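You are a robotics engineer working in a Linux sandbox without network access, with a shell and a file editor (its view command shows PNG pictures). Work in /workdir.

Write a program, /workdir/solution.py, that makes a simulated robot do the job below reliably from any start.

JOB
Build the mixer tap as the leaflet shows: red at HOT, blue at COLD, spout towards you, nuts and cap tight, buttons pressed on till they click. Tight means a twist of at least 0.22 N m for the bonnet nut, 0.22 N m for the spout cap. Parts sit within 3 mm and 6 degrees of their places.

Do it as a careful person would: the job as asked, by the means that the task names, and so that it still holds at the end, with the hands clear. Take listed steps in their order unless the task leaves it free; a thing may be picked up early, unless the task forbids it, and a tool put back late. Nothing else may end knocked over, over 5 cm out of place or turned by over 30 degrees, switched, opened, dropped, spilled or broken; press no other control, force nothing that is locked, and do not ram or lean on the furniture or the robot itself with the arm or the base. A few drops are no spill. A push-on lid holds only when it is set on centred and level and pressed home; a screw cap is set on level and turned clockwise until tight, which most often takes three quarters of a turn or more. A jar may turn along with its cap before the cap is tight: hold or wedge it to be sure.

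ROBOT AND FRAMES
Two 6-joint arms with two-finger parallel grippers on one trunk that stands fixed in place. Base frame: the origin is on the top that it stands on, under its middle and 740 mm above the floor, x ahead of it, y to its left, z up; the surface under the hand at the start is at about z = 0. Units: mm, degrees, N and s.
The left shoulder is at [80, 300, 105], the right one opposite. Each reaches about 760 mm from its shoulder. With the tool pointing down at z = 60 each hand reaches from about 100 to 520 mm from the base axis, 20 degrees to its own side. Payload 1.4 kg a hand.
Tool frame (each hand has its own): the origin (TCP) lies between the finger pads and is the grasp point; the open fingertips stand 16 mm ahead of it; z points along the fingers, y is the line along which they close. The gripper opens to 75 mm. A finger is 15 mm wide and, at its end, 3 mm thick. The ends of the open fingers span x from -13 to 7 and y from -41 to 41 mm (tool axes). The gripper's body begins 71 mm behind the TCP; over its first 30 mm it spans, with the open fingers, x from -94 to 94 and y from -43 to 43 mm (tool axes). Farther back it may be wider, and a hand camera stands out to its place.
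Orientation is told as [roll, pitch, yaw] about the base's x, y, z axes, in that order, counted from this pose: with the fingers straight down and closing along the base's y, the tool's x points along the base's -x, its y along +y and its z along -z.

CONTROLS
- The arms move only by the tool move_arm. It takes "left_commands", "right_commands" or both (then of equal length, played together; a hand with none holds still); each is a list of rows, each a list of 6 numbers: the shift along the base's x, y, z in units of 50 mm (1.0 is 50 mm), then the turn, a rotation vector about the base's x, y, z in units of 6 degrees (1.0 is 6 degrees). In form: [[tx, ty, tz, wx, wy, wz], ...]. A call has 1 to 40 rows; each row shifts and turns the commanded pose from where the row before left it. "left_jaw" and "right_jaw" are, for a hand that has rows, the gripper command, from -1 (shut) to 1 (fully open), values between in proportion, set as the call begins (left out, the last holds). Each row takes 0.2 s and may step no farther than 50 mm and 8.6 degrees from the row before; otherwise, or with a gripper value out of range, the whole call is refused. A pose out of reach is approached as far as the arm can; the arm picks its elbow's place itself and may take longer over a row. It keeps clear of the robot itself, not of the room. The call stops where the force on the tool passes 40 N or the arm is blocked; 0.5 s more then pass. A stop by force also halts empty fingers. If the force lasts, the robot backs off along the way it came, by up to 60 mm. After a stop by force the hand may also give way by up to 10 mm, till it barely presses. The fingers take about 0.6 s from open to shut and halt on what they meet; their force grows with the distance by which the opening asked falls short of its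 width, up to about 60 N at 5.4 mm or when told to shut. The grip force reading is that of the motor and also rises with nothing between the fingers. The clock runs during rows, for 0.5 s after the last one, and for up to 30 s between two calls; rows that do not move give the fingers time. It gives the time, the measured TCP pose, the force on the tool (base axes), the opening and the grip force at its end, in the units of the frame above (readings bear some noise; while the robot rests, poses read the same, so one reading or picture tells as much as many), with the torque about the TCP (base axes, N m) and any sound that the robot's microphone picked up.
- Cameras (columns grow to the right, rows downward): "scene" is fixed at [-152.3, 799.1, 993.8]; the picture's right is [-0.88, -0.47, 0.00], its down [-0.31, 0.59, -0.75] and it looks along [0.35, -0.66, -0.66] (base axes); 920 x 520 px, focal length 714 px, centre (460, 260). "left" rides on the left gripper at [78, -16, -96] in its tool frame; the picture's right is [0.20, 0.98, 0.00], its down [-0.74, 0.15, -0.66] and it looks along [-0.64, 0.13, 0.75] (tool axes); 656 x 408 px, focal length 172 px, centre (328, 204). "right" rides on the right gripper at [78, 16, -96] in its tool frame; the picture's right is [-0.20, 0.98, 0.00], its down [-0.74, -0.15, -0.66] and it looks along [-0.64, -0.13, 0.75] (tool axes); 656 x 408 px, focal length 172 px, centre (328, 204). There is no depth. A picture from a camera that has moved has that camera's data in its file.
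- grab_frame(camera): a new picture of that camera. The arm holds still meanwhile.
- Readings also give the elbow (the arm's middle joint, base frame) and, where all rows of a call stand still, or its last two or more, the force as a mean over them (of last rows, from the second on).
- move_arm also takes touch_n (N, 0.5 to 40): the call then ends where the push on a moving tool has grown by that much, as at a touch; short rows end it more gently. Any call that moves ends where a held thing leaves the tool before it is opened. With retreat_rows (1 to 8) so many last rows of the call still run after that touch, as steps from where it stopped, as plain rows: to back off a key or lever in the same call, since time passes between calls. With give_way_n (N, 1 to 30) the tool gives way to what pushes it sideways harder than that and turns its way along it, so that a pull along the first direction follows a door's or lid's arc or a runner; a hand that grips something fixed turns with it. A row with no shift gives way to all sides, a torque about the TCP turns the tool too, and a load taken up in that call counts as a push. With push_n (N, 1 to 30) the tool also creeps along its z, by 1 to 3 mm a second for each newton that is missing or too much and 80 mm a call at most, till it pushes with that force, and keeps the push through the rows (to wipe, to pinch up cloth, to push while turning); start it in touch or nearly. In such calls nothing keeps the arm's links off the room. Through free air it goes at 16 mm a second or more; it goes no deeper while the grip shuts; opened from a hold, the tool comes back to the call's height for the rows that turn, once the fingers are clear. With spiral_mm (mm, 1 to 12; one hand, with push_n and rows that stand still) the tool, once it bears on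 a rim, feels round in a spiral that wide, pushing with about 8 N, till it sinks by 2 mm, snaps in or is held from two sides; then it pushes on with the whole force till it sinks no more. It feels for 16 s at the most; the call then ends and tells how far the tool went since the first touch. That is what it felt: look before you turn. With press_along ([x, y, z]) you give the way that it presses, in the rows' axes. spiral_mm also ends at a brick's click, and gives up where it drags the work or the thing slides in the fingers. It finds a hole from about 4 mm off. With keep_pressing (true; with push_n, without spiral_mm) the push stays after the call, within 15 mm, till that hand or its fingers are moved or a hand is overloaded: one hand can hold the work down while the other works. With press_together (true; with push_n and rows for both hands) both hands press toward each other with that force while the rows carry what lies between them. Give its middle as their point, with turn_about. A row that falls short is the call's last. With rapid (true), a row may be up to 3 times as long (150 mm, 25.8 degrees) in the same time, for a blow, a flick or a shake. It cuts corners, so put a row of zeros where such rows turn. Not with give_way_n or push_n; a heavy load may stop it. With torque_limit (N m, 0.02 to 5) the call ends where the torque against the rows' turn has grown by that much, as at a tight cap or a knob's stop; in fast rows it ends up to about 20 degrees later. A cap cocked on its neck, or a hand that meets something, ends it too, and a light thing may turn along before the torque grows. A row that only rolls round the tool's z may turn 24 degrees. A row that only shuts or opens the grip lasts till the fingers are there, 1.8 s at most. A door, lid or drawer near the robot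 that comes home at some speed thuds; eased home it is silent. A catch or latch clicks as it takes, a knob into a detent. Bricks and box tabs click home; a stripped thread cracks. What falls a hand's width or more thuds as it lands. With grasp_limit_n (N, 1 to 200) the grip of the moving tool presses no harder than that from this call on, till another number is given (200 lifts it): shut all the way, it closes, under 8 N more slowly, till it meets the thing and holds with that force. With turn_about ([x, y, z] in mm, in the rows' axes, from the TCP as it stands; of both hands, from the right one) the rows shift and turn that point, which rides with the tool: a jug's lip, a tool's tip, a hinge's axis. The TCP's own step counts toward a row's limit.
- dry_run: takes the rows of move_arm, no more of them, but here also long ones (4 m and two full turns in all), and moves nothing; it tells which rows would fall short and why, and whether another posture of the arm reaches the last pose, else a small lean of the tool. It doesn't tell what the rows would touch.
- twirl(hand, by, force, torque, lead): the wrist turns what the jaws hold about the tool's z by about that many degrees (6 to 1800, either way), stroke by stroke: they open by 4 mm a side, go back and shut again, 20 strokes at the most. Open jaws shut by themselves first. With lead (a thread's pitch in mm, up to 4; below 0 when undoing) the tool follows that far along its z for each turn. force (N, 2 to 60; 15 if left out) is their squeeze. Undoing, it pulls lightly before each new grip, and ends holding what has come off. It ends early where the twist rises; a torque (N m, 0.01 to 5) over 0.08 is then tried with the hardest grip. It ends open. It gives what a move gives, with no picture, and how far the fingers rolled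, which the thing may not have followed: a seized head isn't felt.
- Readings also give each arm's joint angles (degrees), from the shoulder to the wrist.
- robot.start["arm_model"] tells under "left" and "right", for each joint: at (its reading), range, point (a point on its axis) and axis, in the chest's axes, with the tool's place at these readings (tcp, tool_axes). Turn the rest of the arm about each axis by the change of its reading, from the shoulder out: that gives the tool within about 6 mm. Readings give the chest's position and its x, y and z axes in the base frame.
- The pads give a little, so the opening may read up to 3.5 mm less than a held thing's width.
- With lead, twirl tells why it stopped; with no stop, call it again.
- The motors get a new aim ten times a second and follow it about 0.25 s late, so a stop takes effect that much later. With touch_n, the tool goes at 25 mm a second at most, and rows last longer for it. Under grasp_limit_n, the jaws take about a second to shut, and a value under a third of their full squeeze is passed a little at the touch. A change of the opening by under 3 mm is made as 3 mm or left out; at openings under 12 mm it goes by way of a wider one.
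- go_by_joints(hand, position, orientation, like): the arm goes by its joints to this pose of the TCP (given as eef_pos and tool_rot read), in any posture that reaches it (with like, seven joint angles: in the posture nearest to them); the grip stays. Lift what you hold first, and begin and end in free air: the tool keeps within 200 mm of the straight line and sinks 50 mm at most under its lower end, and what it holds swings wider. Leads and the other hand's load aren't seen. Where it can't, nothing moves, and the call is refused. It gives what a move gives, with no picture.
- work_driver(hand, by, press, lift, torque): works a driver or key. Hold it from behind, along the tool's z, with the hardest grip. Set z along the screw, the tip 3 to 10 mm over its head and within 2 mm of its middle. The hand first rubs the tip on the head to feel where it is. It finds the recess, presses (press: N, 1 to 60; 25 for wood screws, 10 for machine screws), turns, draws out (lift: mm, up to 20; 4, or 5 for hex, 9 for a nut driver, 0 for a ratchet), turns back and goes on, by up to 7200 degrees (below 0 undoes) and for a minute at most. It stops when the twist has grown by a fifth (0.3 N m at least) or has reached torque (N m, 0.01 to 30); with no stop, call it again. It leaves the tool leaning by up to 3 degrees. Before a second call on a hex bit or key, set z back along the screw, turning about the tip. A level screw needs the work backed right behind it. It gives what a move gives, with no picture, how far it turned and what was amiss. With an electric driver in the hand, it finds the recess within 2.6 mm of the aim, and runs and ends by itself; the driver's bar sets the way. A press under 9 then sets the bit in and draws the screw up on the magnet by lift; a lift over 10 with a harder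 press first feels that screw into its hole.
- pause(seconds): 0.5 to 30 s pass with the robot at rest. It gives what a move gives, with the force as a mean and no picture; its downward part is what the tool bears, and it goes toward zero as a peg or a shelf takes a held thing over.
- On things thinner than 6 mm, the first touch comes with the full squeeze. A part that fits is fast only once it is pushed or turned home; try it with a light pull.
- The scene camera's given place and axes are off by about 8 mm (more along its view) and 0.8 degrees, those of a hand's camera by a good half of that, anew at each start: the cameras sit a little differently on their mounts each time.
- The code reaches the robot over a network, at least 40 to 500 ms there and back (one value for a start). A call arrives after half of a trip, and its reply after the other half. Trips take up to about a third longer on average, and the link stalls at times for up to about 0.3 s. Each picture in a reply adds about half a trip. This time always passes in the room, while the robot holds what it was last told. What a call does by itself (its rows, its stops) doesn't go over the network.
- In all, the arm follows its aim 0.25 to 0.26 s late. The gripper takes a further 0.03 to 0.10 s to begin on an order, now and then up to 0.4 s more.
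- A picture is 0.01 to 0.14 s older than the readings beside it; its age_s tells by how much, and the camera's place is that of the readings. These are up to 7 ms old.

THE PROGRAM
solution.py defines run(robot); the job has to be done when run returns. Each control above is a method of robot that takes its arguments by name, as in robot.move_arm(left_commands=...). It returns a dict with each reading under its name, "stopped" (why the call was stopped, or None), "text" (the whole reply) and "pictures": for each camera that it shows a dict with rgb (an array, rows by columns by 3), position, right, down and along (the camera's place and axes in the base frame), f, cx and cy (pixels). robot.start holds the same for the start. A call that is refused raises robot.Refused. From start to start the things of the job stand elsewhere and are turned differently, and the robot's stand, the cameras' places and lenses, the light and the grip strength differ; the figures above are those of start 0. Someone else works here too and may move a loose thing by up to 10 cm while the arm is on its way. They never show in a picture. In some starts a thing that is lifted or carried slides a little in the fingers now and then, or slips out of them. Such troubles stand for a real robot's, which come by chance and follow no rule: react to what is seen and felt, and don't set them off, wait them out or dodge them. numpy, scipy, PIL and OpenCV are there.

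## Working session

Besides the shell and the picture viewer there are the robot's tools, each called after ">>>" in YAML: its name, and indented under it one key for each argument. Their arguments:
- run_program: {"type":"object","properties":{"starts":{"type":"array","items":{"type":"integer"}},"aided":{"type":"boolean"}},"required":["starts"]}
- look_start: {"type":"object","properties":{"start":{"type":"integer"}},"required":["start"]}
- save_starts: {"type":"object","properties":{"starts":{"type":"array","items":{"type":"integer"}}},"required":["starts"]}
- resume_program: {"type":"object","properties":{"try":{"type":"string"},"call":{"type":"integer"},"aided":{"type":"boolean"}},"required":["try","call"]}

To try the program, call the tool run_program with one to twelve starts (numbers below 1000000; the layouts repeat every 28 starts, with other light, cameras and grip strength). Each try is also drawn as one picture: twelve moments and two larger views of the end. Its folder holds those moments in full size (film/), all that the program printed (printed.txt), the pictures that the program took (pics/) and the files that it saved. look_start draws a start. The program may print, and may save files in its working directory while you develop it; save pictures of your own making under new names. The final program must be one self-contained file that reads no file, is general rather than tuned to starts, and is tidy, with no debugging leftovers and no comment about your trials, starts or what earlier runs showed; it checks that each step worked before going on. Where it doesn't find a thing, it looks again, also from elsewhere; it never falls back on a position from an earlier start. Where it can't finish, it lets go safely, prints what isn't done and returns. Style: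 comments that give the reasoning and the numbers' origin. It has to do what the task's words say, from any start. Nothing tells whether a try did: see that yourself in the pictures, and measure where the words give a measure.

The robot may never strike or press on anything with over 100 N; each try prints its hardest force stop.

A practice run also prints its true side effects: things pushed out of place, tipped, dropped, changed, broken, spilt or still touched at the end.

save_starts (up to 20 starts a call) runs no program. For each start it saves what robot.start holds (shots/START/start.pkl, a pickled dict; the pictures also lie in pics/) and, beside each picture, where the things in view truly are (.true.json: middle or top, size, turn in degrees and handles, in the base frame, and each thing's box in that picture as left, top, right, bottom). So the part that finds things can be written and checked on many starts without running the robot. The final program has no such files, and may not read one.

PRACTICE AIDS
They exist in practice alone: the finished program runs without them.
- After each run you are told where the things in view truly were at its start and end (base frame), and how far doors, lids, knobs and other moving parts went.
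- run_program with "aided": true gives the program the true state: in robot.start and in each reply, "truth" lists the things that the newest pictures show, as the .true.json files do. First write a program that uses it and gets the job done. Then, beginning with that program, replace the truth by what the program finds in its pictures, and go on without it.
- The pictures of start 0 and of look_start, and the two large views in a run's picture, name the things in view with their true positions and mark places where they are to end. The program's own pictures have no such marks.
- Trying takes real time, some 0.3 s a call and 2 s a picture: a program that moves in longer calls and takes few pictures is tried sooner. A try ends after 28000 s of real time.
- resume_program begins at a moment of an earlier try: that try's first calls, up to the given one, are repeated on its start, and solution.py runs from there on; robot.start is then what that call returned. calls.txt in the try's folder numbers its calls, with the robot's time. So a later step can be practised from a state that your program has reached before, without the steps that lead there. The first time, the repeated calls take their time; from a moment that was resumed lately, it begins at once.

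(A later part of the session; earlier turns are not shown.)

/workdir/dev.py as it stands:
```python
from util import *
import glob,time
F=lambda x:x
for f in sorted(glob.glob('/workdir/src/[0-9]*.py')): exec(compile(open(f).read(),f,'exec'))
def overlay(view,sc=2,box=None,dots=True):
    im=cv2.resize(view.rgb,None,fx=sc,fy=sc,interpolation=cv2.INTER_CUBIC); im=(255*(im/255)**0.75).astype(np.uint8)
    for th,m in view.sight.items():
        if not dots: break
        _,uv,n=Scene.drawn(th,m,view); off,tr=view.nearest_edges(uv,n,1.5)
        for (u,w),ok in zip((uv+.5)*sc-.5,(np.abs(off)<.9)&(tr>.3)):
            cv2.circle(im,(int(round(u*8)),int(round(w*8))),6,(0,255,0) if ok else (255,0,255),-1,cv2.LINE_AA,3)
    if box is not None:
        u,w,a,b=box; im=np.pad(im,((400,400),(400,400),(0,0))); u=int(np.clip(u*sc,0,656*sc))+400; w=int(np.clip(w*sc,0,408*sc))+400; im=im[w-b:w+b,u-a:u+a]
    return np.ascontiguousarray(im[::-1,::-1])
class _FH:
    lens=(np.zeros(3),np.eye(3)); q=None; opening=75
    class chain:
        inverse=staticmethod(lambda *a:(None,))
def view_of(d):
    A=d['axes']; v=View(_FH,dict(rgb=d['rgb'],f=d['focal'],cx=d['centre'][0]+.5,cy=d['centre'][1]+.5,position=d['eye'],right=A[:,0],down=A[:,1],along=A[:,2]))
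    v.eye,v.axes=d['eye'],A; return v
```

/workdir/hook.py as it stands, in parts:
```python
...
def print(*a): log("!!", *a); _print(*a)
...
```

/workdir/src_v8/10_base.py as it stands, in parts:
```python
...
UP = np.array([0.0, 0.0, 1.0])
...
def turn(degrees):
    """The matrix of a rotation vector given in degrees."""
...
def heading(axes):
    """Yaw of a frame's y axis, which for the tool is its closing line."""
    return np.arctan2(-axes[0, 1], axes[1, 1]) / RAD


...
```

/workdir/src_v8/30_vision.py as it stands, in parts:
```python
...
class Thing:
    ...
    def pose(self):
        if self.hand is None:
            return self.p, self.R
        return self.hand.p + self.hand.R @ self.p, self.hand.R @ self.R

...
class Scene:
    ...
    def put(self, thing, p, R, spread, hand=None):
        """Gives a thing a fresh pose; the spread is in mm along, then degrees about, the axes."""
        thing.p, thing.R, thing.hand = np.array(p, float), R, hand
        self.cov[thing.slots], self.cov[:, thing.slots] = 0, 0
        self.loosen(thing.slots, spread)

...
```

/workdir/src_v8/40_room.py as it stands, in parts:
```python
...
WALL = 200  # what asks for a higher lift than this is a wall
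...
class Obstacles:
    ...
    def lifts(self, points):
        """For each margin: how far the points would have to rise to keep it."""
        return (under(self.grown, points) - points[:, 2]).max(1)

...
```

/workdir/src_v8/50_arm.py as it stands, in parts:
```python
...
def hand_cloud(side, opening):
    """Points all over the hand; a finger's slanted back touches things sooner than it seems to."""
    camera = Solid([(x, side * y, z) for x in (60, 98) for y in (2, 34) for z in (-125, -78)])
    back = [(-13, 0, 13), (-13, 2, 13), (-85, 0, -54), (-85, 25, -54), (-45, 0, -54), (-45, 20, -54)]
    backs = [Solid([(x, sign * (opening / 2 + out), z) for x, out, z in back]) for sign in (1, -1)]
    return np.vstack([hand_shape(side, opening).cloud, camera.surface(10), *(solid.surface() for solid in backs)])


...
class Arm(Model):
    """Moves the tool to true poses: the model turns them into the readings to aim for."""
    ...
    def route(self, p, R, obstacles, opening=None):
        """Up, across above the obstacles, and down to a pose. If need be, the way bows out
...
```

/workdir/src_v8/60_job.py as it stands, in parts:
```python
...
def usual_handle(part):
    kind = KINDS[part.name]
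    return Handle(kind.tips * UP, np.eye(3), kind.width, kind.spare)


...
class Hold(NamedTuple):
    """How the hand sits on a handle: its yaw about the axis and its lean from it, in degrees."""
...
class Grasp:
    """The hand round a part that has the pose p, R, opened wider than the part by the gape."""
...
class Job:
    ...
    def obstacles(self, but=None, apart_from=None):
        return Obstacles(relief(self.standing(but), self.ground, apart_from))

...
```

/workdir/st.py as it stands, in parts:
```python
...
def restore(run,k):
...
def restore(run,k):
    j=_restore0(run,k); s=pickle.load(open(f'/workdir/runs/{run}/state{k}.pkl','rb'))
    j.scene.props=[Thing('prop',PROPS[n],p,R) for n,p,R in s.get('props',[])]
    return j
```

```bash
cd /workdir; cat hook.py; cat st.py; cat lg.sh; ls runs | tail -15
```

```text
# ---- development hook (not part of the final program)
import pickle, time as _time, sys as _sys, traceback as _tb, os as _os, json as _json
F_LOG = open("log.txt", "w", buffering=1)
np.set_printoptions(suppress=True, precision=1, linewidth=200, legacy="1.25")
def log(*a): _print(*a, file=F_LOG)
_print = print
def print(*a): log("!!", *a); _print(*a)
DEV = dict(job=None, n=0, calls=0, part=None, t0=_time.time(), start=None)
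_os.makedirs("ov", exist_ok=True)
def _who():
    f = _sys._getframe(2); names = []
    while f and len(names) < 2:
        if f.f_code.co_name not in ("send", "follow", "call", "_w", "go", "<lambda>", "watch", "_f", "confirm", "rise"): names.append(f.f_code.co_name)
        f = f.f_back
    return "/".join(names[::-1])
def _rel(p):
    j = DEV["job"]
    return (p - j.body.p) @ j.body.R if j and j.body.p is not None else p
def _tilt(R): return np.array([R[0, 2], R[1, 2]]) / RAD
_call, _look, _plan, _init, _do, _run, _cand, _survey = Arm.call, Arm.look, Job.plan, Job.__init__, Job.do, run, Search.candidates, Job.survey
def call(self, control, **k):
    DEV["calls"] += 1
    r = _call(self, control, **k)
    extra = [l.split("; the commanded")[0].replace("the force on the tool changed by as much as was asked", "TOUCH") for l in r["text"].split("\n") if not l.startswith(("left_", "right_", "t:", "chest", "right joints", "left joints", "stops so far"))]
    o = {a: (round(b, 2) if isinstance(b, float) else b) for a, b in k.items() if "commands" not in a}
    log(f"  {r['t']:.0f} #{DEV['calls']} {self.name[0]} {_who()} {len(k.get(self.name + '_commands', []))}", o or "", "tcp", _rel(self.p), *([f"yaw {heading(self.R):.0f}"] if control == "twirl" else []), "F", self.force, f"w {self.opening} g {self.finger_force}", *(["foot", _rel(self.load.pose()[0])] if self.load else []), *[e[:330] for e in extra])
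    return r
def look(self):
    DEV["calls"] += 1
    v = _look(self); DEV["n"] += 1; v.number = DEV["n"]; t = self.load or DEV["part"]
    weak = {x.name: round(x.support, 2) for x, m in v.sight.items() if x.support < .4 and len(m) > 20 and np.linalg.norm(x.pose()[0] - v.eye) < 300}
    log(f"  LOOK {DEV['n']} {_who()}", *([t.name, "sup", t.support and round(t.support, 2), "at", _rel(t.pose()[0]), "tilt", _tilt(t.pose()[1]), "hd", round(heading(t.pose()[1]), 1), f"sw {t.swell * t.shape.size:.2f}"] + (["inhand", t.p, round(np.arctan2(t.R[0, 2], -t.R[2, 2]) / RAD, 1)] if t.hand else []) if t is not None and t.p is not None else []), weak or "")
    pickle.dump(dict(rgb=v.rgb, eye=v.eye, axes=v.axes, focal=v.focal, centre=v.centre, q=v.q, tool=(self.p, self.R), opening=v.opening, hand=self.name,
                     things=[(x.name, *x.pose(), x.hand is not None, v.sight.get(x), x.support, x.swell) for x in self.scene.known()]), open(f"ov/{DEV['n']}.pkl", "wb"))
    return v
def plan(self, arm, part, *a, **k):
    t = _time.time(); r = _plan(self, arm, part, *a, **k)
    log("  PLAN", arm.name, part.name, part.p, "->", a[1], r and f"cost {r.cost:.0f} tips {r.take.handle.tips} take {r.take.yaw} {r.take.lean} put {r.put.yaw} {r.put.lean} tilt {r.tilt:.0f}", f"{_time.time() - t:.1f}s"); return r
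def cand(self, shape, z, *a):
    r = _cand(self, shape, z, *a)
    log("  CAND", [k for k, s in SHAPES.items() if s is shape], z, len(self.views), [(round(float(c[0]), 2), round(float(c[1]), 2), c[2][:2].round().tolist()) for c in r[:3]]); return r
_build = Job.build
def build(self):
    try: return _build(self)
    except Exception: log(_tb.format_exc()); raise
Job.build = build
def init(self, robot):
    _init(self, robot); DEV["job"] = self; DEV["start"] = robot.start
_TK = ("p", "R", "swell", "loose", "firm", "last_place", "sought", "laid"); _AK = ("errors", "last_seen", "order", "in_step", "bias", "reply", "q", "read", "wall")
def _save(j, k):
    pickle.dump(dict(start=DEV["start"], cov=j.scene.cov, ground=j.ground, props=[(n, t.p, t.R) for t in j.scene.props for n in [next(a for a, b in PROPS.items() if b is t.shape)]], k=k, calls=DEV["calls"], things=[{a: getattr(t, a) for a in _TK} for t in j.scene.things],
                     arms=[{a: getattr(h, a) for a in _AK} for h in (j.right, j.left)]), open(f"state{k}.pkl", "wb"))
_take = Job.take
def take(self, arm, part, hold):
    DEV["width"] = hold.handle.width; return _take(self, arm, part, hold)
Job.take = take
def _restore(robot, path):
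    s = pickle.load(open(path, "rb"))
    class R: start = s["start"]
    j = Job(R); j.steps = list(LEAFLET[s["k"]:]) if isinstance(s["k"], int) else j.steps; j.scene.cov, j.ground = s["cov"], s["ground"]; DEV["calls"] = s["calls"]
    for t, d in zip(j.scene.things, s["things"]): t.__dict__.update(d)
    j.scene.props = [Thing('prop', PROPS[n], p, R) for n, p, R in s.get('props', [])]
    for h, d in zip((j.right, j.left), s["arms"]): h.__dict__.update(d); h.robot = robot; h.note(h.reply)
    return j, s["k"]
def _steps(j, a, b):
    for name, post, home in LEAFLET[a:b]: j.do(min((p for p in j.parts if p.name == name and p.loose), key=j.covered), post, home)
def do(self, part, post, home):
    k = LEAFLET.index((part.name, post, home)); _save(self, k)
    DEV["part"] = part; log(f"== {part.name} {post} step {k} call {DEV['calls']} real {_time.time() - DEV['t0']:.0f}s"); return _do(self, part, post, home)
_fallen, _travel, _seek = Search.fallen, Job.travel, Job.seek
def fallen(self, shape, attitudes, near, within, heights):
    j, part = DEV["job"], DEV["seeking"]
    DEV["seeks"] = DEV.get("seeks", 0) + 1; _save(j, f"_seek{DEV['seeks']}"); log("  SEEK", DEV["seeks"], part.name, near, within, [v.number for v in self.views])
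    pickle.dump(dict(part=j.parts.index(part), near=near, within=within, views=[(v.number, np.packbits(v.clear > .5)) for v in self.views]), open(f"seek{DEV['seeks']}.pkl", "wb"))
    t = _time.time(); r = _fallen(self, shape, attitudes, near, within, heights)
    log("  FALLEN", len(self.views), round(float(r[0]), 2), *([r[1], "axis", r[2][:, 2].round(2).tolist(), "hd", round(heading(upright(r[2])))] if r[1] is not None else []), f"{_time.time() - t:.0f}s"); return r
def seek(self, part):
    DEV["seeking"] = part; return _seek(self, part)
DROP = _json.load(open("/workdir/drop.json")) if _os.path.exists("/workdir/drop.json") else {}
_rng = np.random.default_rng(int(_os.getcwd().split("start")[-1]) if "start" in _os.getcwd() else 0)
def travel(self, arm, p, R, opening=None):
    part = arm.load
    if part and getattr(part, "drops", 0) < 1 and _rng.random() < DROP.get(part.name, DROP.get("all", 0)):
        part.drops = 1; self.park(self.left if arm is self.right else self.right)
        poses = arm.route(p, R, self.obstacles(), opening); k = max(1, int(len(poses) * _rng.uniform(.2, .85)))
        arm.go(poses[:k]); log("  DROP", part.name, part.pose()[0])
        arm.follow(poses[k:k + 2], opening=min(75, arm.gripped + 7))
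        arm.load = None; part.lose(); arm.lose_step(); raise Trouble(f"the {part.name} was dropped on purpose")
    return _travel(self, arm, p, R, opening)
Search.fallen, Job.travel, Job.seek = fallen, travel, seek
_allowed = Arm.allowed
def allowed(self, poses, skip=()):
    real = self.robot
    class Spy:
        Refused = real.Refused
        def dry_run(s, **k):
            DEV["dry"] = DEV.get("dry", 0) + 1; DEV["calls"] += 1; r = real.dry_run(**k)
            if "every row" not in r["text"]: log("  DRY", DEV["dry"], len(skip), poses[-1][0], r["text"][:260])
            return r
    self.robot = Spy()
    try: return _allowed(self, poses, skip)
    finally: self.robot = real
Arm.allowed = allowed
_sa = Job.spout_angle
def spout_angle(self):
    r = _sa(self); log("  SPOUT", round(r, 1)); return r
Job.spout_angle = spout_angle
Arm.call, Arm.look, Job.plan, Job.__init__, Job.do, Search.candidates = call, look, plan, init, do, cand
def _probe(j, part):
    arm = j.right; part.R = np.eye(3); hold = Hold(usual_handle(part), 45, 0); j.approach(arm, part, hold)
    g = Grasp(arm, part, part.p, part.R, hold, j.obstacles(part), 20); arm.settle(*g.pose(SCREWED[part.name]), within=0.8)
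    arm.send([], rest=6, opening=0, grasp_limit_n=200); p, R = arm.order; h0 = heading(arm.R); out = []
    for k in range(1, 6):
        arm.send([(p, turn(-k * 0.75 * UP) @ R)], rest=3); out.append((round(heading(arm.R) - h0, 1), arm.reply["right_ft_torque"][2]))
    log("PROBE", out); arm.send([], rest=5, opening=60); j.withdraw(arm, part); j.park(arm)
def run(robot):
    try:
        if "arm_model" in robot.start and robot.start.get("t", 0) < 1:
            _run(robot)
            if DROP.get("probe") and not DEV["job"].steps: _probe(DEV["job"], DEV["job"].parts[-1])
        else:
            c = _json.load(open("/workdir/resume.json")); j, k = _restore(robot, f"/workdir/runs/{c['run']}/state{c['k']}.pkl")
            exec(c.get('before', ''), globals(), dict(j=j))
            _steps(j, k, c.get('to', len(LEAFLET)))
            exec(c.get('after', ''), globals(), dict(j=j))
            j.finish() if 'to' not in c else j.park(j.right)
    except Exception: log(_tb.format_exc())
    j = DEV["job"]
    if j.ground is not None: cv2.imwrite("ground.png", np.clip(relief(j.standing(), j.ground) * 2, 0, 255).astype(np.uint8)[::-1, ::-1])
    log("END", f"real {_time.time() - DEV['t0']:.0f}s", [(t.name, _rel(t.pose()[0])) for t in j.parts if t.p is not None])
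from dev import *
def restore(run,k):
    s=pickle.load(open(f'/workdir/runs/{run}/state{k}.pkl','rb'))
    class R:
        start=s['start']; Refused=KeyError; dry_run=staticmethod(lambda **k:dict(text=''))
    j=Job(R); j.ground=s['ground']
    if s['cov'].shape==j.scene.cov.shape: j.scene.cov=s['cov']
    for t,d in zip(j.scene.things,s['things']): t.__dict__.update(d)
    for h,d in zip((j.right,j.left),s['arms']): h.__dict__.update(d); h.note(h.reply)
    return j
_restore0=restore
def restore(run,k):
    j=_restore0(run,k); s=pickle.load(open(f'/workdir/runs/{run}/state{k}.pkl','rb'))
    j.scene.props=[Thing('prop',PROPS[n],p,R) for n,p,R in s.get('props',[])]
    return j
#!/bin/bash
# lg.sh run_dir step [width] : one step of the log
awk -v a="step $2 " 'f&&index($0,"== ")==1{exit} index($0,"== ")==1&&index($0,a){f=1} f' runs/$1/log.txt | sed -e "s/ (right hand)//; s/'//g; s/  */ /g; s/\[ /[/g; s/ \]/]/g" | cut -c1-${3:-190}
025_start179
025_start180
025_start181
025_start182
026_start168
026_start172
026_start175
026_start179
026_start182
026_start183
026_start184
026_start185
026_start186
026_start187
026_start188
```

```bash
cd /workdir; cat runs/026_start175/printed.txt | tail -20; ./lg.sh 026_start175 16 200 | grep -v settle | head -120
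```

```text
Trouble: the cold button is not where it was.
Trouble: the valve seat was dropped on purpose.
Trouble: the valve seat was dropped on purpose.
Trouble: the tap knob slipped out of the fingers.
Trouble: the spout was dropped on purpose.
Trouble: the right hand finds no way to [ 455. -434.   63.].
Trouble: the right hand finds no way to [ 455. -434.   63.].
Trouble: the right hand finds no way to [ 455. -434.   63.].
Trouble: the right hand finds no way to [ 402. -421.   67.].
Trouble: the right hand finds no way to [ 402. -421.   67.].
Trouble: the right hand finds no way to [ 402. -421.   67.].
Trouble: the right hand finds no way to [ 402. -421.   67.].
Trouble: neither hand could take the spout as it lay.
Trouble: neither hand could take the spout as it lay.
Giving up: the spout could not be mounted.
Not done: spout, bearing ring, spout cap.
== spout 0.0 step 16 call 744 real 1510s
 PLAN right spout [449.2 -432.5 7.8] -> [319.5 -188.4 59.3] cost 15 tips [0. 0. 4.] take 30 0 put 30 0.0 tilt 0 0.1s
 1521 #745 r travel/travel 18 {right_jaw: 0.52} tcp [128.9 -245.3 65.9] F [0.8 -0.1 1.2] w 56.8 g 0.0
 LOOK 248 take/approach spout sup 0.76 at [129. -244.5 7.8] tilt [0. 0.] hd -10.5 sw 0.06 
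 1524 #747 r take/approach 6 tcp [129.8 -244.3 31.4] F [0.5 0.5 0.7] w 56.8 g 0.0
 LOOK 249 take/approach spout sup 0.76 at [129. -244.5 7.8] tilt [0. 0.] hd -10.5 sw 0.06 
 1527 #750 r take/take 5 {grasp_limit_n: 200, right_jaw: -1.0} tcp [129. -244.6 27.9] F [-0.5 0.1 1.] w 40.5 g 49.7
 1529 #751 r take/take 4 tcp [131.7 -245.6 42.2] F [-1.1 0. -0.4] w 40.3 g 49.4 foot [131.8 -245.6 22.1]
 LOOK 250 take/take spout sup 0.07 at [132.6 -246.1 22.] tilt [-0.6 0.2] hd -10.5 sw 0.06 inhand [-0. 0. 20.1] 0.1 {spout: 0.07}
 1531 #753 r insert/travel 5 tcp [135.1 -246.7 69.2] F [-1.1 -0.2 -2.8] w 40.3 g 48.9 foot [135.5 -246.8 49.1]
 DROP spout [455.7 -434.7 49.1]
 1533 #754 r insert/travel 4 {right_jaw: 0.27} tcp [104.6 -194.8 70.] F [0.5 0.7 -0.8] w 47.1 g 0.1 foot [104.6 -194.8 49.9]
!! Trouble: the spout was dropped on purpose.
 1536 #755 r travel/travel 13 {right_jaw: 1.0} tcp [87. -190.2 153.1] F [-1.8 0.9 -0.5] w 75.0 g 0.0
 LOOK 251 <genexpr>/view_from 
 1541 #757 r travel/travel 16 {right_jaw: 1.0} tcp [83.9 -190.4 149.7] F [-2.2 0.8 -1.4] w 75.0 g 0.2
 LOOK 252 <genexpr>/view_from 
 1546 #759 r travel/travel 19 {right_jaw: 1.0} tcp [85.2 -190.4 149.6] F [-1.4 0.5 0.] w 75.0 g 0.1
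 LOOK 253 <genexpr>/view_from 
 SEEK 7 spout [424.7 -382.8 49.9] 130 [251, 252, 253]
 FALLEN 3 0.76 [454.9 -433.6 6.4] axis [0.0, -0.0, 1.0] hd -11 40s
 PLAN right spout [454.7 -433.5 6.1] -> [319.5 -188.4 59.3] cost 36 tips [0. 0. 4.] take 40 0 put 40 0.0 tilt 0 0.2s
!! Trouble: the right hand finds no way to [455. -434. 63.].
 PLAN right spout [454.7 -433.5 6.1] -> [319.5 -188.4 59.3] cost 51 tips [0. 0. 4.] take 40 0 put 40 0.0 tilt 0 0.2s
!! Trouble: the right hand finds no way to [455. -434. 63.].
 PLAN right spout [454.7 -433.5 6.1] -> [319.5 -188.4 59.3] cost 76 tips [0. 0. 4.] take 40 0 put 40 0.0 tilt 0 0.2s
!! Trouble: the right hand finds no way to [455. -434. 63.].
 PLAN right spout [454.7 -433.5 6.1] -> [319.5 -188.4 59.3] None 0.1s
 PLAN left spout [454.7 -433.5 6.1] -> [314. 16. 3.8] None 0.2s
 PLAN right spout [454.7 -433.5 6.1] -> [314. 16. 3.8] None 0.2s
 PLAN left spout [454.7 -433.5 6.1] -> [314. 16. 3.8] None 0.8s
 PLAN right spout [454.7 -433.5 6.1] -> [314. 16. 3.8] cost 19 tips [-60. 0. 28.8] take 355 105 put 355 105.0 tilt 0 0.4s
!! Trouble: the right hand finds no way to [402. -421. 67.].
 PLAN right spout [454.7 -433.5 6.1] -> [319.5 -188.4 59.3] None 0.1s
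 PLAN left spout [454.7 -433.5 6.1] -> [314. 16. 3.8] None 0.3s
 PLAN right spout [454.7 -433.5 6.1] -> [314. 16. 3.8] None 0.2s
 PLAN left spout [454.7 -433.5 6.1] -> [314. 16. 3.8] None 0.8s
 PLAN right spout [454.7 -433.5 6.1] -> [314. 16. 3.8] cost 24 tips [-60. 0. 28.8] take 355 105 put 355 105.0 tilt 0 0.4s
!! Trouble: the right hand finds no way to [402. -421. 67.].
 PLAN right spout [454.7 -433.5 6.1] -> [319.5 -188.4 59.3] None 0.1s
 PLAN left spout [454.7 -433.5 6.1] -> [314. 16. 3.8] None 0.2s
 PLAN right spout [454.7 -433.5 6.1] -> [314. 16. 3.8] None 0.2s
 PLAN left spout [454.7 -433.5 6.1] -> [314. 16. 3.8] None 0.8s
 PLAN right spout [454.7 -433.5 6.1] -> [314. 16. 3.8] cost 39 tips [-60. 0. 28.8] take 355 105 put 355 105.0 tilt 0 0.9s
!! Trouble: the right hand finds no way to [402. -421. 67.].
 PLAN right spout [454.7 -433.5 6.1] -> [319.5 -188.4 59.3] None 0.3s
 PLAN left spout [454.7 -433.5 6.1] -> [314. 16. 3.8] None 0.4s
 PLAN right spout [454.7 -433.5 6.1] -> [314. 16. 3.8] None 0.5s
 PLAN left spout [454.7 -433.5 6.1] -> [314. 16. 3.8] None 1.5s
 PLAN right spout [454.7 -433.5 6.1] -> [314. 16. 3.8] cost 64 tips [-60. 0. 28.8] take 355 105 put 355 105.0 tilt 0 0.8s
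!! Trouble: the right hand finds no way to [402. -421. 67.].
 PLAN right spout [454.7 -433.5 6.1] -> [319.5 -188.4 59.3] None 0.1s
 PLAN left spout [454.7 -433.5 6.1] -> [314. 16. 3.8] None 0.3s
 PLAN right spout [454.7 -433.5 6.1] -> [314. 16. 3.8] None 0.2s
 PLAN left spout [454.7 -433.5 6.1] -> [314. 16. 3.8] None 0.4s
 PLAN right spout [454.7 -433.5 6.1] -> [314. 16. 3.8] None 0.5s
 PLAN left spout [454.7 -433.5 6.1] -> [314. 16. 3.8] None 1.1s
 PLAN right spout [454.7 -433.5 6.1] -> [314. 16. 3.8] None 0.7s
 PLAN left spout [454.7 -433.5 6.1] -> [288. 38. 3.8] None 0.3s
 PLAN right spout [454.7 -433.5 6.1] -> [288. 38. 3.8] None 0.3s
 PLAN left spout [454.7 -433.5 6.1] -> [288. 38. 3.8] None 0.6s
 PLAN right spout [454.7 -433.5 6.1] -> [288. 38. 3.8] None 0.3s
 PLAN left spout [454.7 -433.5 6.1] -> [288. 38. 3.8] None 0.9s
 PLAN right spout [454.7 -433.5 6.1] -> [288. 38. 3.8] None 0.5s
 PLAN left spout [454.7 -433.5 6.1] -> [290. 16. 3.8] None 0.3s
 PLAN right spout [454.7 -433.5 6.1] -> [290. 16. 3.8] None 0.2s
 PLAN left spout [454.7 -433.5 6.1] -> [290. 16. 3.8] None 0.5s
 PLAN right spout [454.7 -433.5 6.1] -> [290. 16. 3.8] None 0.3s
 PLAN left spout [454.7 -433.5 6.1] -> [290. 16. 3.8] None 0.4s
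 PLAN right spout [454.7 -433.5 6.1] -> [290. 16. 3.8] None 0.4s
 PLAN left spout [454.7 -433.5 6.1] -> [238. 58. 3.8] None 0.2s
 PLAN right spout [454.7 -433.5 6.1] -> [238. 58. 3.8] None 0.2s
 PLAN left spout [454.7 -433.5 6.1] -> [238. 58. 3.8] None 0.6s
 PLAN right spout [454.7 -433.5 6.1] -> [238. 58. 3.8] None 0.6s
 PLAN left spout [454.7 -433.5 6.1] -> [238. 58. 3.8] None 0.8s
 PLAN right spout [454.7 -433.5 6.1] -> [238. 58. 3.8] None 0.5s
 PLAN left spout [454.7 -433.5 6.1] -> [222. -72. 3.8] None 0.2s
 PLAN right spout [454.7 -433.5 6.1] -> [222. -72. 3.8] None 0.1s
 PLAN left spout [454.7 -433.5 6.1] -> [222. -72. 3.8] None 0.5s
 PLAN right spout [454.7 -433.5 6.1] -> [222. -72. 3.8] None 0.5s
 PLAN left spout [454.7 -433.5 6.1] -> [222. -72. 3.8] None 0.6s
 PLAN right spout [454.7 -433.5 6.1] -> [222. -72. 3.8] None 0.3s
 PLAN left spout [454.7 -433.5 6.1] -> [300. 34. 0.2] None 0.1s
 PLAN right spout [454.7 -433.5 6.1] -> [300. 34. 0.2] None 0.3s
 PLAN left spout [454.7 -433.5 6.1] -> [300. 34. 0.2] None 0.4s
 PLAN right spout [454.7 -433.5 6.1] -> [300. 34. 0.2] None 0.4s
 PLAN left spout [454.7 -433.5 6.1] -> [300. 34. 0.2] None 0.5s
 PLAN right spout [454.7 -433.5 6.1] -> [300. 34. 0.2] None 0.4s
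 PLAN left spout [454.7 -433.5 6.1] -> [222. -64. 0.2] None 0.3s
 PLAN right spout [454.7 -433.5 6.1] -> [222. -64. 0.2] None 0.4s
 PLAN left spout [454.7 -433.5 6.1] -> [222. -64. 0.2] None 0.8s
 PLAN right spout [454.7 -433.5 6.1] -> [222. -64. 0.2] None 0.6s
 PLAN left spout [454.7 -433.5 6.1] -> [222. -64. 0.2] None 0.8s
 PLAN right spout [454.7 -433.5 6.1] -> [222. -64. 0.2] None 0.6s
 PLAN left spout [454.7 -433.5 6.1] -> [308. 16. 0.2] None 0.3s
 PLAN right spout [454.7 -433.5 6.1] -> [308. 16. 0.2] None 0.3s
 PLAN left spout [454.7 -433.5 6.1] -> [308. 16. 0.2] None 0.8s
 PLAN right spout [454.7 -433.5 6.1] -> [308. 16. 0.2] None 0.6s
 PLAN left spout [454.7 -433.5 6.1] -> [308. 16. 0.2] None 0.8s
 PLAN right spout [454.7 -433.5 6.1] -> [308. 16. 0.2] None 0.5s
 PLAN left bearing ring [236.8 -373.8 0.2] -> [240. 0. -0.] None 5.6s
 PLAN right bearing ring [236.8 -373.8 0.2] -> [240. 0. -0.] cost 12 tips [0. 0. 1.5] take 335 5 put 60 5.0 tilt 0 16.3s
 1582 #765 r travel/travel 19 {right_jaw: 0.68} tcp [-84.6 -185.3 32.4] F [0. -0.8 0.9] w 63.1 g 0.1
 LOOK 254 take/approach spout sup 0.64 at [134.6 -245.5 6.2] tilt [0.5 -0.2] hd -11.0 sw 0.20 {deck cover: 0.32, bonnet nut: 0.1}
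 1584 #767 r take/approach 4 tcp [-84. -185.3 20.1] F [0.2 -0.6 1.2] w 63.1 g 0.0
 LOOK 255 take/approach spout sup 0.62 at [134.6 -245.5 6.2] tilt [0.5 -0.2] hd -11.0 sw 0.22 {bonnet nut: 0.18}
 1588 #770 r take/take 5 {grasp_limit_n: 40, right_jaw: -1.0} tcp [-83.9 -184. 16.9] F [-1.1 0.5 0.6] w 39.3 g 37.2
 1590 #771 r take/take 4 tcp [-83.8 -183.4 31.4] F [0.5 0.8 -1.2] w 39.3 g 37.1 foot [-82.7 -183.9 14.7]
 LOOK 256 take/take bearing ring sup 0.93 at [-83. -184.4 14.9] tilt [-0.1 -0.3] hd -0.0 sw -0.14 inhand [0.1 -0.3 16.6] -5.0 {bonnet nut: 0.1, cold button: 0.35}
 1596 #774 r travel/travel 22 tcp [-79.2 186.7 29.8] F [-0.1 -0.5 0.7] w 39.3 g 36.7 foot [-78.2 187.8 13.3]
 LOOK 257 move_aside/set_down bearing ring sup 0.79 at [-79.5 188.3 13.9] tilt [-0.2 -0.7] hd 84.7 sw -0.20 inhand [-0. -0.3 16.6] -4.4 {bonnet nut: 0.03, tap knob: 0.28}
 1600 #777 r set_down/touch 6 {touch_n: 6} tcp [-80.8 187.3 17.6] F [0.8 0.4 1.5] w 39.3 g 37.1 foot [-79.9 188.3 1.] stopped in row 6: TOUCH
 1601 #778 r set_down/let_go 4 {right_jaw: 0.35} tcp [-80.8 187.1 17.4] F [-0.5 0.6 0.7] w 50.4 g 0.0
 1603 #779 r let_go/withdraw 5 tcp [-81. 185.9 32.1] F [0.2 -0.5 -1.4] w 50.4 g 0.0
 LOOK 258 move_aside/set_down spout sup None at [134.6 -245.5 6.1] tilt [0.5 -0.2] hd -11.0 sw 0.23 {bonnet nut: 0.07}
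 PLAN right spout [454.9 -433.5 6.1] -> [319.5 -188.4 59.3] None 0.1s
 PLAN left spout [454.9 -433.5 6.1] -> [342. 54. 3.8] None 0.1s
 PLAN right spout [454.9 -433.5 6.1] -> [342. 54. 3.8] None 0.1s
 PLAN left spout [454.9 -433.5 6.1] -> [342. 54. 3.8] None 0.4s
 PLAN right spout [454.9 -433.5 6.1] -> [342. 54. 3.8] None 0.2s
```

```bash
cd /workdir; export OMP_NUM_THREADS=1; cat dev.py | head -30; cat > t31.py <<'E'
from st import *
j=restore('026_start175','_seek7')
sp=j.spout
R=turn(-11*UP)
j.scene.put(sp,np.array([454.7,-433.5,6.1]),R,(1,1,1,1,1,1))
arm=j.right
print(arm.p, heading(arm.R), arm.wall, arm.opening)
hold=Hold(usual_handle(sp),40,0)
around=j.around(sp,hold.handle)
for gape in (22,16,10):
    g=Grasp(arm,sp,sp.p,sp.R,hold,around,gape); print(gape,g.fits,g.room,g.hover,g.lift)
p,R=g.pose(g.hover)
ob=j.obstacles()
print(p, ob.lifts(hand_cloud(arm.side,52)@R.T+p), ob.lifts(hand_cloud(arm.side,76)@R.T+p))
cr=Arm.crossing
def crossing(self,places,levels,floor,obstacles,opening):
    r=cr(self,places,levels,floor,obstacles,opening)
    cloud=hand_cloud(self.side,opening)
    print(floor,opening,r is not None,[int((obstacles.lifts(cloud@t.T+a)<WALL).sum()) for a,t in zip(places,levels)])
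    return r
Arm.crossing=crossing
try: arm.route(p,R,ob,g.opening)
except Trouble as t: print(t)
E
python3 t31.py | cut -c1-200
```

```text
from util import *
import glob,time
F=lambda x:x
for f in sorted(glob.glob('/workdir/src/[0-9]*.py')): exec(compile(open(f).read(),f,'exec'))
def overlay(view,sc=2,box=None,dots=True):
    im=cv2.resize(view.rgb,None,fx=sc,fy=sc,interpolation=cv2.INTER_CUBIC); im=(255*(im/255)**0.75).astype(np.uint8)
    for th,m in view.sight.items():
        if not dots: break
        _,uv,n=Scene.drawn(th,m,view); off,tr=view.nearest_edges(uv,n,1.5)
        for (u,w),ok in zip((uv+.5)*sc-.5,(np.abs(off)<.9)&(tr>.3)):
            cv2.circle(im,(int(round(u*8)),int(round(w*8))),6,(0,255,0) if ok else (255,0,255),-1,cv2.LINE_AA,3)
    if box is not None:
        u,w,a,b=box; im=np.pad(im,((400,400),(400,400),(0,0))); u=int(np.clip(u*sc,0,656*sc))+400; w=int(np.clip(w*sc,0,408*sc))+400; im=im[w-b:w+b,u-a:u+a]
    return np.ascontiguousarray(im[::-1,::-1])
class _FH:
    lens=(np.zeros(3),np.eye(3)); q=None; opening=75
    class chain:
        inverse=staticmethod(lambda *a:(None,))
def view_of(d):
    A=d['axes']; v=View(_FH,dict(rgb=d['rgb'],f=d['focal'],cx=d['centre'][0]+.5,cy=d['centre'][1]+.5,position=d['eye'],right=A[:,0],down=A[:,1],along=A[:,2]))
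    v.eye,v.axes=d['eye'],A; return v
[ 406.3 -378.8  149.8] -82.58681035090471 -488.0 75.0
22 True 2 36.60000003660001 0.0
16 True 2 36.60000003660001 0.0
10 True 2 36.60000003660001 0.0
[ 454.7 -433.5   62.7] [-39.3 -37.9 -33.5   5.4 799.7] [788.2 789.6 800.7 803.5 834.6]
45 75 False [4, 3, 2, 0, 0, 0, 0, 0, 0, 0, 0, 0, 0, 0, 0, 0, 0, 0, 0, 0, 0, 0, 1, 3, 3, 3, 2, 2, 1, 1, 0, 0, 0]
90 75 False [4, 3, 2, 0, 0, 0, 0, 0, 0, 0, 0, 0, 0, 0, 0, 0, 0, 0, 0, 0, 0, 0, 1, 3, 3, 3, 2, 2, 1, 1, 0, 0, 0]
45 75 False [4, 4, 3, 1, 0, 0, 0, 0, 0, 0, 0, 0, 0, 0, 0, 0, 0, 0, 1, 2, 3, 4, 5, 5, 5, 5, 5, 5, 5, 5, 5, 5, 5, 5, 5, 5, 5, 5, 5, 5, 4, 4, 4, 4, 4, 4, 3, 3, 3, 3, 2, 2, 1, 1, 0]
90 75 False [4, 4, 3, 1, 0, 0, 0, 0, 0, 0, 0, 0, 0, 0, 0, 0, 0, 0, 1, 2, 3, 4, 5, 5, 5, 5, 5, 5, 5, 5, 5, 5, 5, 5, 5, 5, 5, 5, 5, 5, 4, 4, 4, 4, 4, 4, 3, 3, 3, 3, 2, 2, 1, 1, 0]
45 75 False [4, 4, 4, 4, 4, 3, 3, 3, 3, 2, 2, 1, 1, 0, 0, 0, 0, 0, 0, 0, 0, 0, 0, 0, 0, 0, 0, 0, 0, 0, 0, 0, 0, 0, 0, 0, 0, 0, 0, 0, 0, 0, 0, 0, 0, 0, 1, 1, 0, 0, 0, 0, 0, 0, 0]
90 75 False [4, 4, 4, 4, 4, 3, 3, 3, 3, 2, 2, 1, 1, 0, 0, 0, 0, 0, 0, 0, 0, 0, 0, 0, 0, 0, 0, 0, 0, 0, 0, 0, 0, 0, 0, 0, 0, 0, 0, 0, 0, 0, 0, 0, 0, 0, 1, 1, 0, 0, 0, 0, 0, 0, 0]
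45 75 False [4, 4, 4, 4, 4, 4, 4, 3, 3, 3, 3, 3, 3, 2, 2, 2, 1, 1, 1, 0, 0, 0, 0, 0, 0, 0, 0, 0, 0, 0, 0, 0, 0, 0, 0, 0, 0, 0, 0, 0, 0, 0, 0, 0, 0, 2, 3, 4, 5, 5, 5, 4, 4, 4, 5, 5, 5, 5, 5, 4, 4, 4, 4
90 75 False [4, 4, 4, 4, 4, 4, 4, 3, 3, 3, 3, 3, 3, 2, 2, 2, 1, 1, 1, 0, 0, 0, 0, 0, 0, 0, 0, 0, 0, 0, 0, 0, 0, 0, 0, 0, 0, 0, 0, 0, 0, 0, 0, 0, 0, 2, 3, 4, 5, 5, 5, 4, 4, 4, 5, 5, 5, 5, 5, 4, 4, 4, 4
45 75 False [4, 4, 4, 4, 4, 4, 4, 4, 4, 4, 4, 4, 4, 4, 4, 5, 5, 5, 5, 5, 5, 5, 5, 5, 5, 5, 5, 5, 5, 5, 5, 5, 5, 5, 4, 4, 3, 2, 0]
90 75 False [4, 4, 4, 4, 4, 4, 4, 4, 4, 4, 4, 4, 4, 4, 4, 5, 5, 5, 5, 5, 5, 5, 5, 5, 5, 5, 5, 5, 5, 5, 5, 5, 5, 5, 4, 4, 3, 2, 0]
45 75 False [4, 4, 4, 3, 3, 3, 3, 3, 3, 3, 3, 3, 4, 4, 4, 5, 5, 5, 5, 5, 5, 5, 5, 5, 5, 5, 5, 5, 5, 5, 5, 5, 5, 5, 5, 5, 5, 5, 5, 5, 5, 5, 5, 5, 5, 5, 5, 5, 5, 5, 5, 5, 5, 5, 5, 5, 5, 5, 4, 4, 3, 3, 1
90 75 False [4, 4, 4, 3, 3, 3, 3, 3, 3, 3, 3, 3, 4, 4, 4, 5, 5, 5, 5, 5, 5, 5, 5, 5, 5, 5, 5, 5, 5, 5, 5, 5, 5, 5, 5, 5, 5, 5, 5, 5, 5, 5, 5, 5, 5, 5, 5, 5, 5, 5, 5, 5, 5, 5, 5, 5, 5, 5, 4, 4, 3, 3, 1
45 75 False [4, 4, 5, 5, 5, 5, 5, 5, 5, 5, 5, 5, 5, 5, 5, 5, 5, 5, 5, 5, 5, 5, 5, 5, 5, 5, 5, 5, 5, 4, 4, 4, 3, 3, 3, 2, 2, 1, 1, 1, 1, 1, 1, 1, 2, 2, 3, 3, 3, 4, 4, 4, 5, 5, 5, 5, 4, 4, 3, 3, 2, 2, 1
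90 75 False [4, 4, 5, 5, 5, 5, 5, 5, 5, 5, 5, 5, 5, 5, 5, 5, 5, 5, 5, 5, 5, 5, 5, 5, 5, 5, 5, 5, 5, 4, 4, 4, 3, 3, 3, 2, 2, 1, 1, 1, 1, 1, 1, 1, 2, 2, 3, 3, 3, 4, 4, 4, 5, 5, 5, 5, 4, 4, 3, 3, 2, 2, 1
45 75 False [4, 4, 4, 5, 5, 5, 5, 5, 5, 5, 5, 5, 5, 5, 5, 5, 5, 5, 5, 5, 5, 5, 5, 5, 5, 5, 5, 5, 5, 5, 5, 5, 5, 5, 4, 4, 4, 4, 4, 4, 4, 4, 4, 4, 5, 5, 5, 5, 5, 5, 5, 5, 5, 5, 5, 5, 5, 5, 5, 5, 5, 5, 5
90 75 False [4, 4, 4, 5, 5, 5, 5, 5, 5, 5, 5, 5, 5, 5, 5, 5, 5, 5, 5, 5, 5, 5, 5, 5, 5, 5, 5, 5, 5, 5, 5, 5, 5, 5, 4, 4, 4, 4, 4, 4, 4, 4, 4, 4, 5, 5, 5, 5, 5, 5, 5, 5, 5, 5, 5, 5, 5, 5, 5, 5, 5, 5, 5
45 75 False [4, 5, 5, 5, 5, 5, 5, 5, 5, 5, 5, 5, 5, 5, 5, 5, 5, 5, 5, 5, 5, 5, 5, 5, 5, 5, 5, 5, 5, 5, 5, 5, 5, 5, 5, 5, 5, 5, 5, 5, 5, 5, 5, 4, 3, 0]
90 75 False [4, 5, 5, 5, 5, 5, 5, 5, 5, 5, 5, 5, 5, 5, 5, 5, 5, 5, 5, 5, 5, 5, 5, 5, 5, 5, 5, 5, 5, 5, 5, 5, 5, 5, 5, 5, 5, 5, 5, 5, 5, 5, 5, 4, 3, 0]
45 75 False [4, 4, 4, 4, 5, 5, 5, 5, 5, 5, 5, 5, 5, 5, 5, 5, 5, 5, 5, 5, 5, 5, 5, 5, 5, 5, 5, 5, 5, 5, 5, 5, 5, 5, 5, 5, 5, 5, 5, 5, 5, 5, 5, 5, 5, 5, 5, 5, 5, 5, 5, 5, 5, 5, 5, 5, 5, 5, 5, 5, 5, 5, 5
90 75 False [4, 4, 4, 4, 5, 5, 5, 5, 5, 5, 5, 5, 5, 5, 5, 5, 5, 5, 5, 5, 5, 5, 5, 5, 5, 5, 5, 5, 5, 5, 5, 5, 5, 5, 5, 5, 5, 5, 5, 5, 5, 5, 5, 5, 5, 5, 5, 5, 5, 5, 5, 5, 5, 5, 5, 5, 5, 5, 5, 5, 5, 5, 5
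45 75 False [4, 5, 5, 5, 5, 5, 5, 5, 5, 5, 5, 5, 5, 5, 5, 5, 5, 5, 5, 5, 5, 5, 5, 5, 5, 5, 5, 5, 5, 5, 5, 5, 5, 5, 5, 5, 5, 5, 5, 5, 5, 5, 5, 5, 5, 5, 5, 5, 5, 5, 5, 5, 5, 5, 5, 5, 5, 5, 5, 5, 5, 5, 5
90 75 False [4, 5, 5, 5, 5, 5, 5, 5, 5, 5, 5, 5, 5, 5, 5, 5, 5, 5, 5, 5, 5, 5, 5, 5, 5, 5, 5, 5, 5, 5, 5, 5, 5, 5, 5, 5, 5, 5, 5, 5, 5, 5, 5, 5, 5, 5, 5, 5, 5, 5, 5, 5, 5, 5, 5, 5, 5, 5, 5, 5, 5, 5, 5
45 75 False [4, 5, 5, 5, 5, 5, 5, 5, 5, 5, 5, 5, 5, 5, 5, 5, 5, 5, 5, 5, 5, 5, 5, 5, 5, 5, 5, 5, 5, 5, 5, 5, 5, 5, 5, 5, 5, 5, 5, 5, 5, 5, 5, 5, 5, 5, 5, 5, 5, 5, 5, 5, 5, 5, 5, 5, 5, 5, 5, 5, 5, 5, 5
90 75 False [4, 5, 5, 5, 5, 5, 5, 5, 5, 5, 5, 5, 5, 5, 5, 5, 5, 5, 5, 5, 5, 5, 5, 5, 5, 5, 5, 5, 5, 5, 5, 5, 5, 5, 5, 5, 5, 5, 5, 5, 5, 5, 5, 5, 5, 5, 5, 5, 5, 5, 5, 5, 5, 5, 5, 5, 5, 5, 5, 5, 5, 5, 5
the right hand finds no way to [ 455. -434.   63.]
```

```bash
cd /workdir; cat runs/026_start186/printed.txt | tail -12; ./lg.sh 026_start186 16 260 | grep -v settle | head -50
```

```text
Trouble: the tap knob was dropped on purpose.
Trouble: the right hand was stopped on its way (out of reach).
Trouble: the right hand cannot reach [ 473. -432.   58.].
Trouble: the right hand cannot reach [ 473. -432.   58.].
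Trouble: the spout was dropped on purpose.
The tap is built.
== spout 0.0 step 16 call 720 real 1332s
 PLAN right spout [470.9 -432.4 7.9] -> [319.9 -187.9 59.3] cost 15 tips [0. 0. 4.] take 20 0 put 20 0.0 tilt 0 0.2s
 1368 #721 r travel/travel 20 {right_jaw: 0.52} tcp [150.6 -243.7 63.8] F [2.8 -1. 0.6] w 56.4 g 0.0
 LOOK 229 take/approach spout sup 0.65 at [151.3 -244.4 7.9] tilt [0. 0.] hd -4.2 sw -0.27 
 1370 #723 r take/approach 6 tcp [152.3 -243.4 33.] F [-0.3 0.1 -0.3] w 56.4 g 0.1
 LOOK 230 take/approach spout sup 0.61 at [151.3 -244.4 7.9] tilt [0. 0.] hd -4.2 sw -0.27 
 1374 #726 r take/take 5 {grasp_limit_n: 200, right_jaw: -1.0} tcp [152.2 -244.4 28.] F [-3.8 1.5 0.6] w 39.8 g 54.9
 1375 #727 r take/take 4 tcp [155.7 -244.7 42.3] F [-2. 1.4 -1.9] w 39.8 g 54.9 foot [155.2 -245.1 22.2]
 LOOK 231 take/take spout sup 0.62 at [154. -245.4 22.8] tilt [1.1 0.3] hd -4.2 sw 0.01 inhand [1.7 -0.1 20.] -1.9 
 1380 #729 r travel/travel 19 tcp [4.3 4. 145.9] F [1. -0.2 -2.2] w 39.4 g 51.7 foot [3.5 3.5 125.8]
 LOOK 232 place/insert spout sup 0.57 at [7.8 5.5 125.8] tilt [-12.3 -4.6] hd 5.7 sw -0.08 inhand [-2. -0. 21.] 10.7 {base plate: 0.26}
 LOOK 233 insert/align spout sup 0.71 at [2.2 0.9 110.3] tilt [-0.8 -0.3] hd -0.3 sw -0.16 inhand [-1.8 -0.1 20.9] 10.5 {base plate: 0.1}
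!! Trouble: the right hand was stopped on its way (out of reach).
!! Trouble: the right hand cannot reach [473. -432. 58.].
!! Trouble: the right hand cannot reach [473. -432. 58.].
 1390 #736 r set_down/travel 10 tcp [88.7 -139.3 151.7] F [-1.9 -0.3 -3.] w 39.4 g 51.9 foot [91.2 -140.3 130.9]
 DROP spout [410.9 -328.3 130.9]
 1391 #737 r set_down/travel 5 {right_jaw: 0.25} tcp [113.8 -186.7 75.5] F [-1.7 0.6 0.] w 46.2 g 0.1 foot [113.2 -187.6 54.5]
!! Trouble: the spout was dropped on purpose.
 1395 #738 r travel/travel 14 {right_jaw: 1.0} tcp [96.2 -184.9 152.1] F [-1.7 -0.1 -1.] w 75.1 g 0.1
 LOOK 234 <genexpr>/view_from 
 1400 #740 r travel/travel 17 {right_jaw: 1.0} tcp [94.1 -184.3 148.8] F [-2. 0.6 -2.] w 75.1 g 0.0
 LOOK 235 <genexpr>/view_from 
 1404 #742 r travel/travel 17 {right_jaw: 1.0} tcp [92.9 -184.1 148.1] F [1.4 -0.5 0.6] w 75.1 g 0.0
 LOOK 236 <genexpr>/view_from 
 SEEK 3 spout [432.9 -375.7 54.5] 130 [234, 235, 236]
 FALLEN 3 0.56 [401.4 -359. 21.3] axis [-0.4, -0.92, -0.01] hd -19 28s
 1431 #744 r travel/travel 26 {right_jaw: 1.0} tcp [-12.4 -166.1 104.5] F [1. -0.6 0.1] w 75.1 g 0.0
 LOOK 237 <genexpr>/view_from 
 1436 #746 r travel/travel 17 {right_jaw: 1.0} tcp [-13.6 -169. 104.8] F [1.4 -0.6 1.4] w 75.1 g 0.1
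 LOOK 238 <genexpr>/view_from 
 1440 #748 r travel/travel 18 {right_jaw: 1.0} tcp [-13.6 -169.2 104.4] F [1.4 0.2 -0.3] w 75.1 g 0.1
 LOOK 239 <genexpr>/view_from {bell cover: 0.18, tap knob: 0.25}
 SEEK 4 spout [401.4 -359. 21.3] 50 [234, 235, 236, 237, 238, 239]
 FALLEN 6 0.62 [402. -358.9 21.5] axis [-0.39, -0.92, -0.02] hd -19 32s
 PLAN right spout [401.9 -359. 20.9] -> [319.9 -187.9 59.3] None 0.0s
 PLAN left spout [401.9 -359. 20.9] -> [314. 16. 3.8] None 0.9s
 PLAN right spout [401.9 -359. 20.9] -> [314. 16. 3.8] None 0.5s
 PLAN left spout [401.9 -359. 20.9] -> [314. 16. 3.8] None 0.9s
 PLAN right spout [401.9 -359. 20.9] -> [314. 16. 3.8] None 0.6s
 PLAN left spout [401.9 -359. 20.9] -> [288. 38. 3.8] None 1.0s
 PLAN right spout [401.9 -359. 20.9] -> [288. 38. 3.8] None 0.6s
 PLAN left spout [401.9 -359. 20.9] -> [288. 38. 3.8] None 0.7s
 PLAN right spout [401.9 -359. 20.9] -> [288. 38. 3.8] None 0.4s
 PLAN left spout [401.9 -359. 20.9] -> [292. 16. 3.8] None 0.9s
 PLAN right spout [401.9 -359. 20.9] -> [292. 16. 3.8] None 0.5s
 PLAN left spout [401.9 -359. 20.9] -> [292. 16. 3.8] None 0.8s
 PLAN right spout [401.9 -359. 20.9] -> [292. 16. 3.8] None 0.5s
 PLAN left spout [401.9 -359. 20.9] -> [240. 58. 3.8] None 1.0s
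 PLAN right spout [401.9 -359. 20.9] -> [240. 58. 3.8] None 0.7s
```

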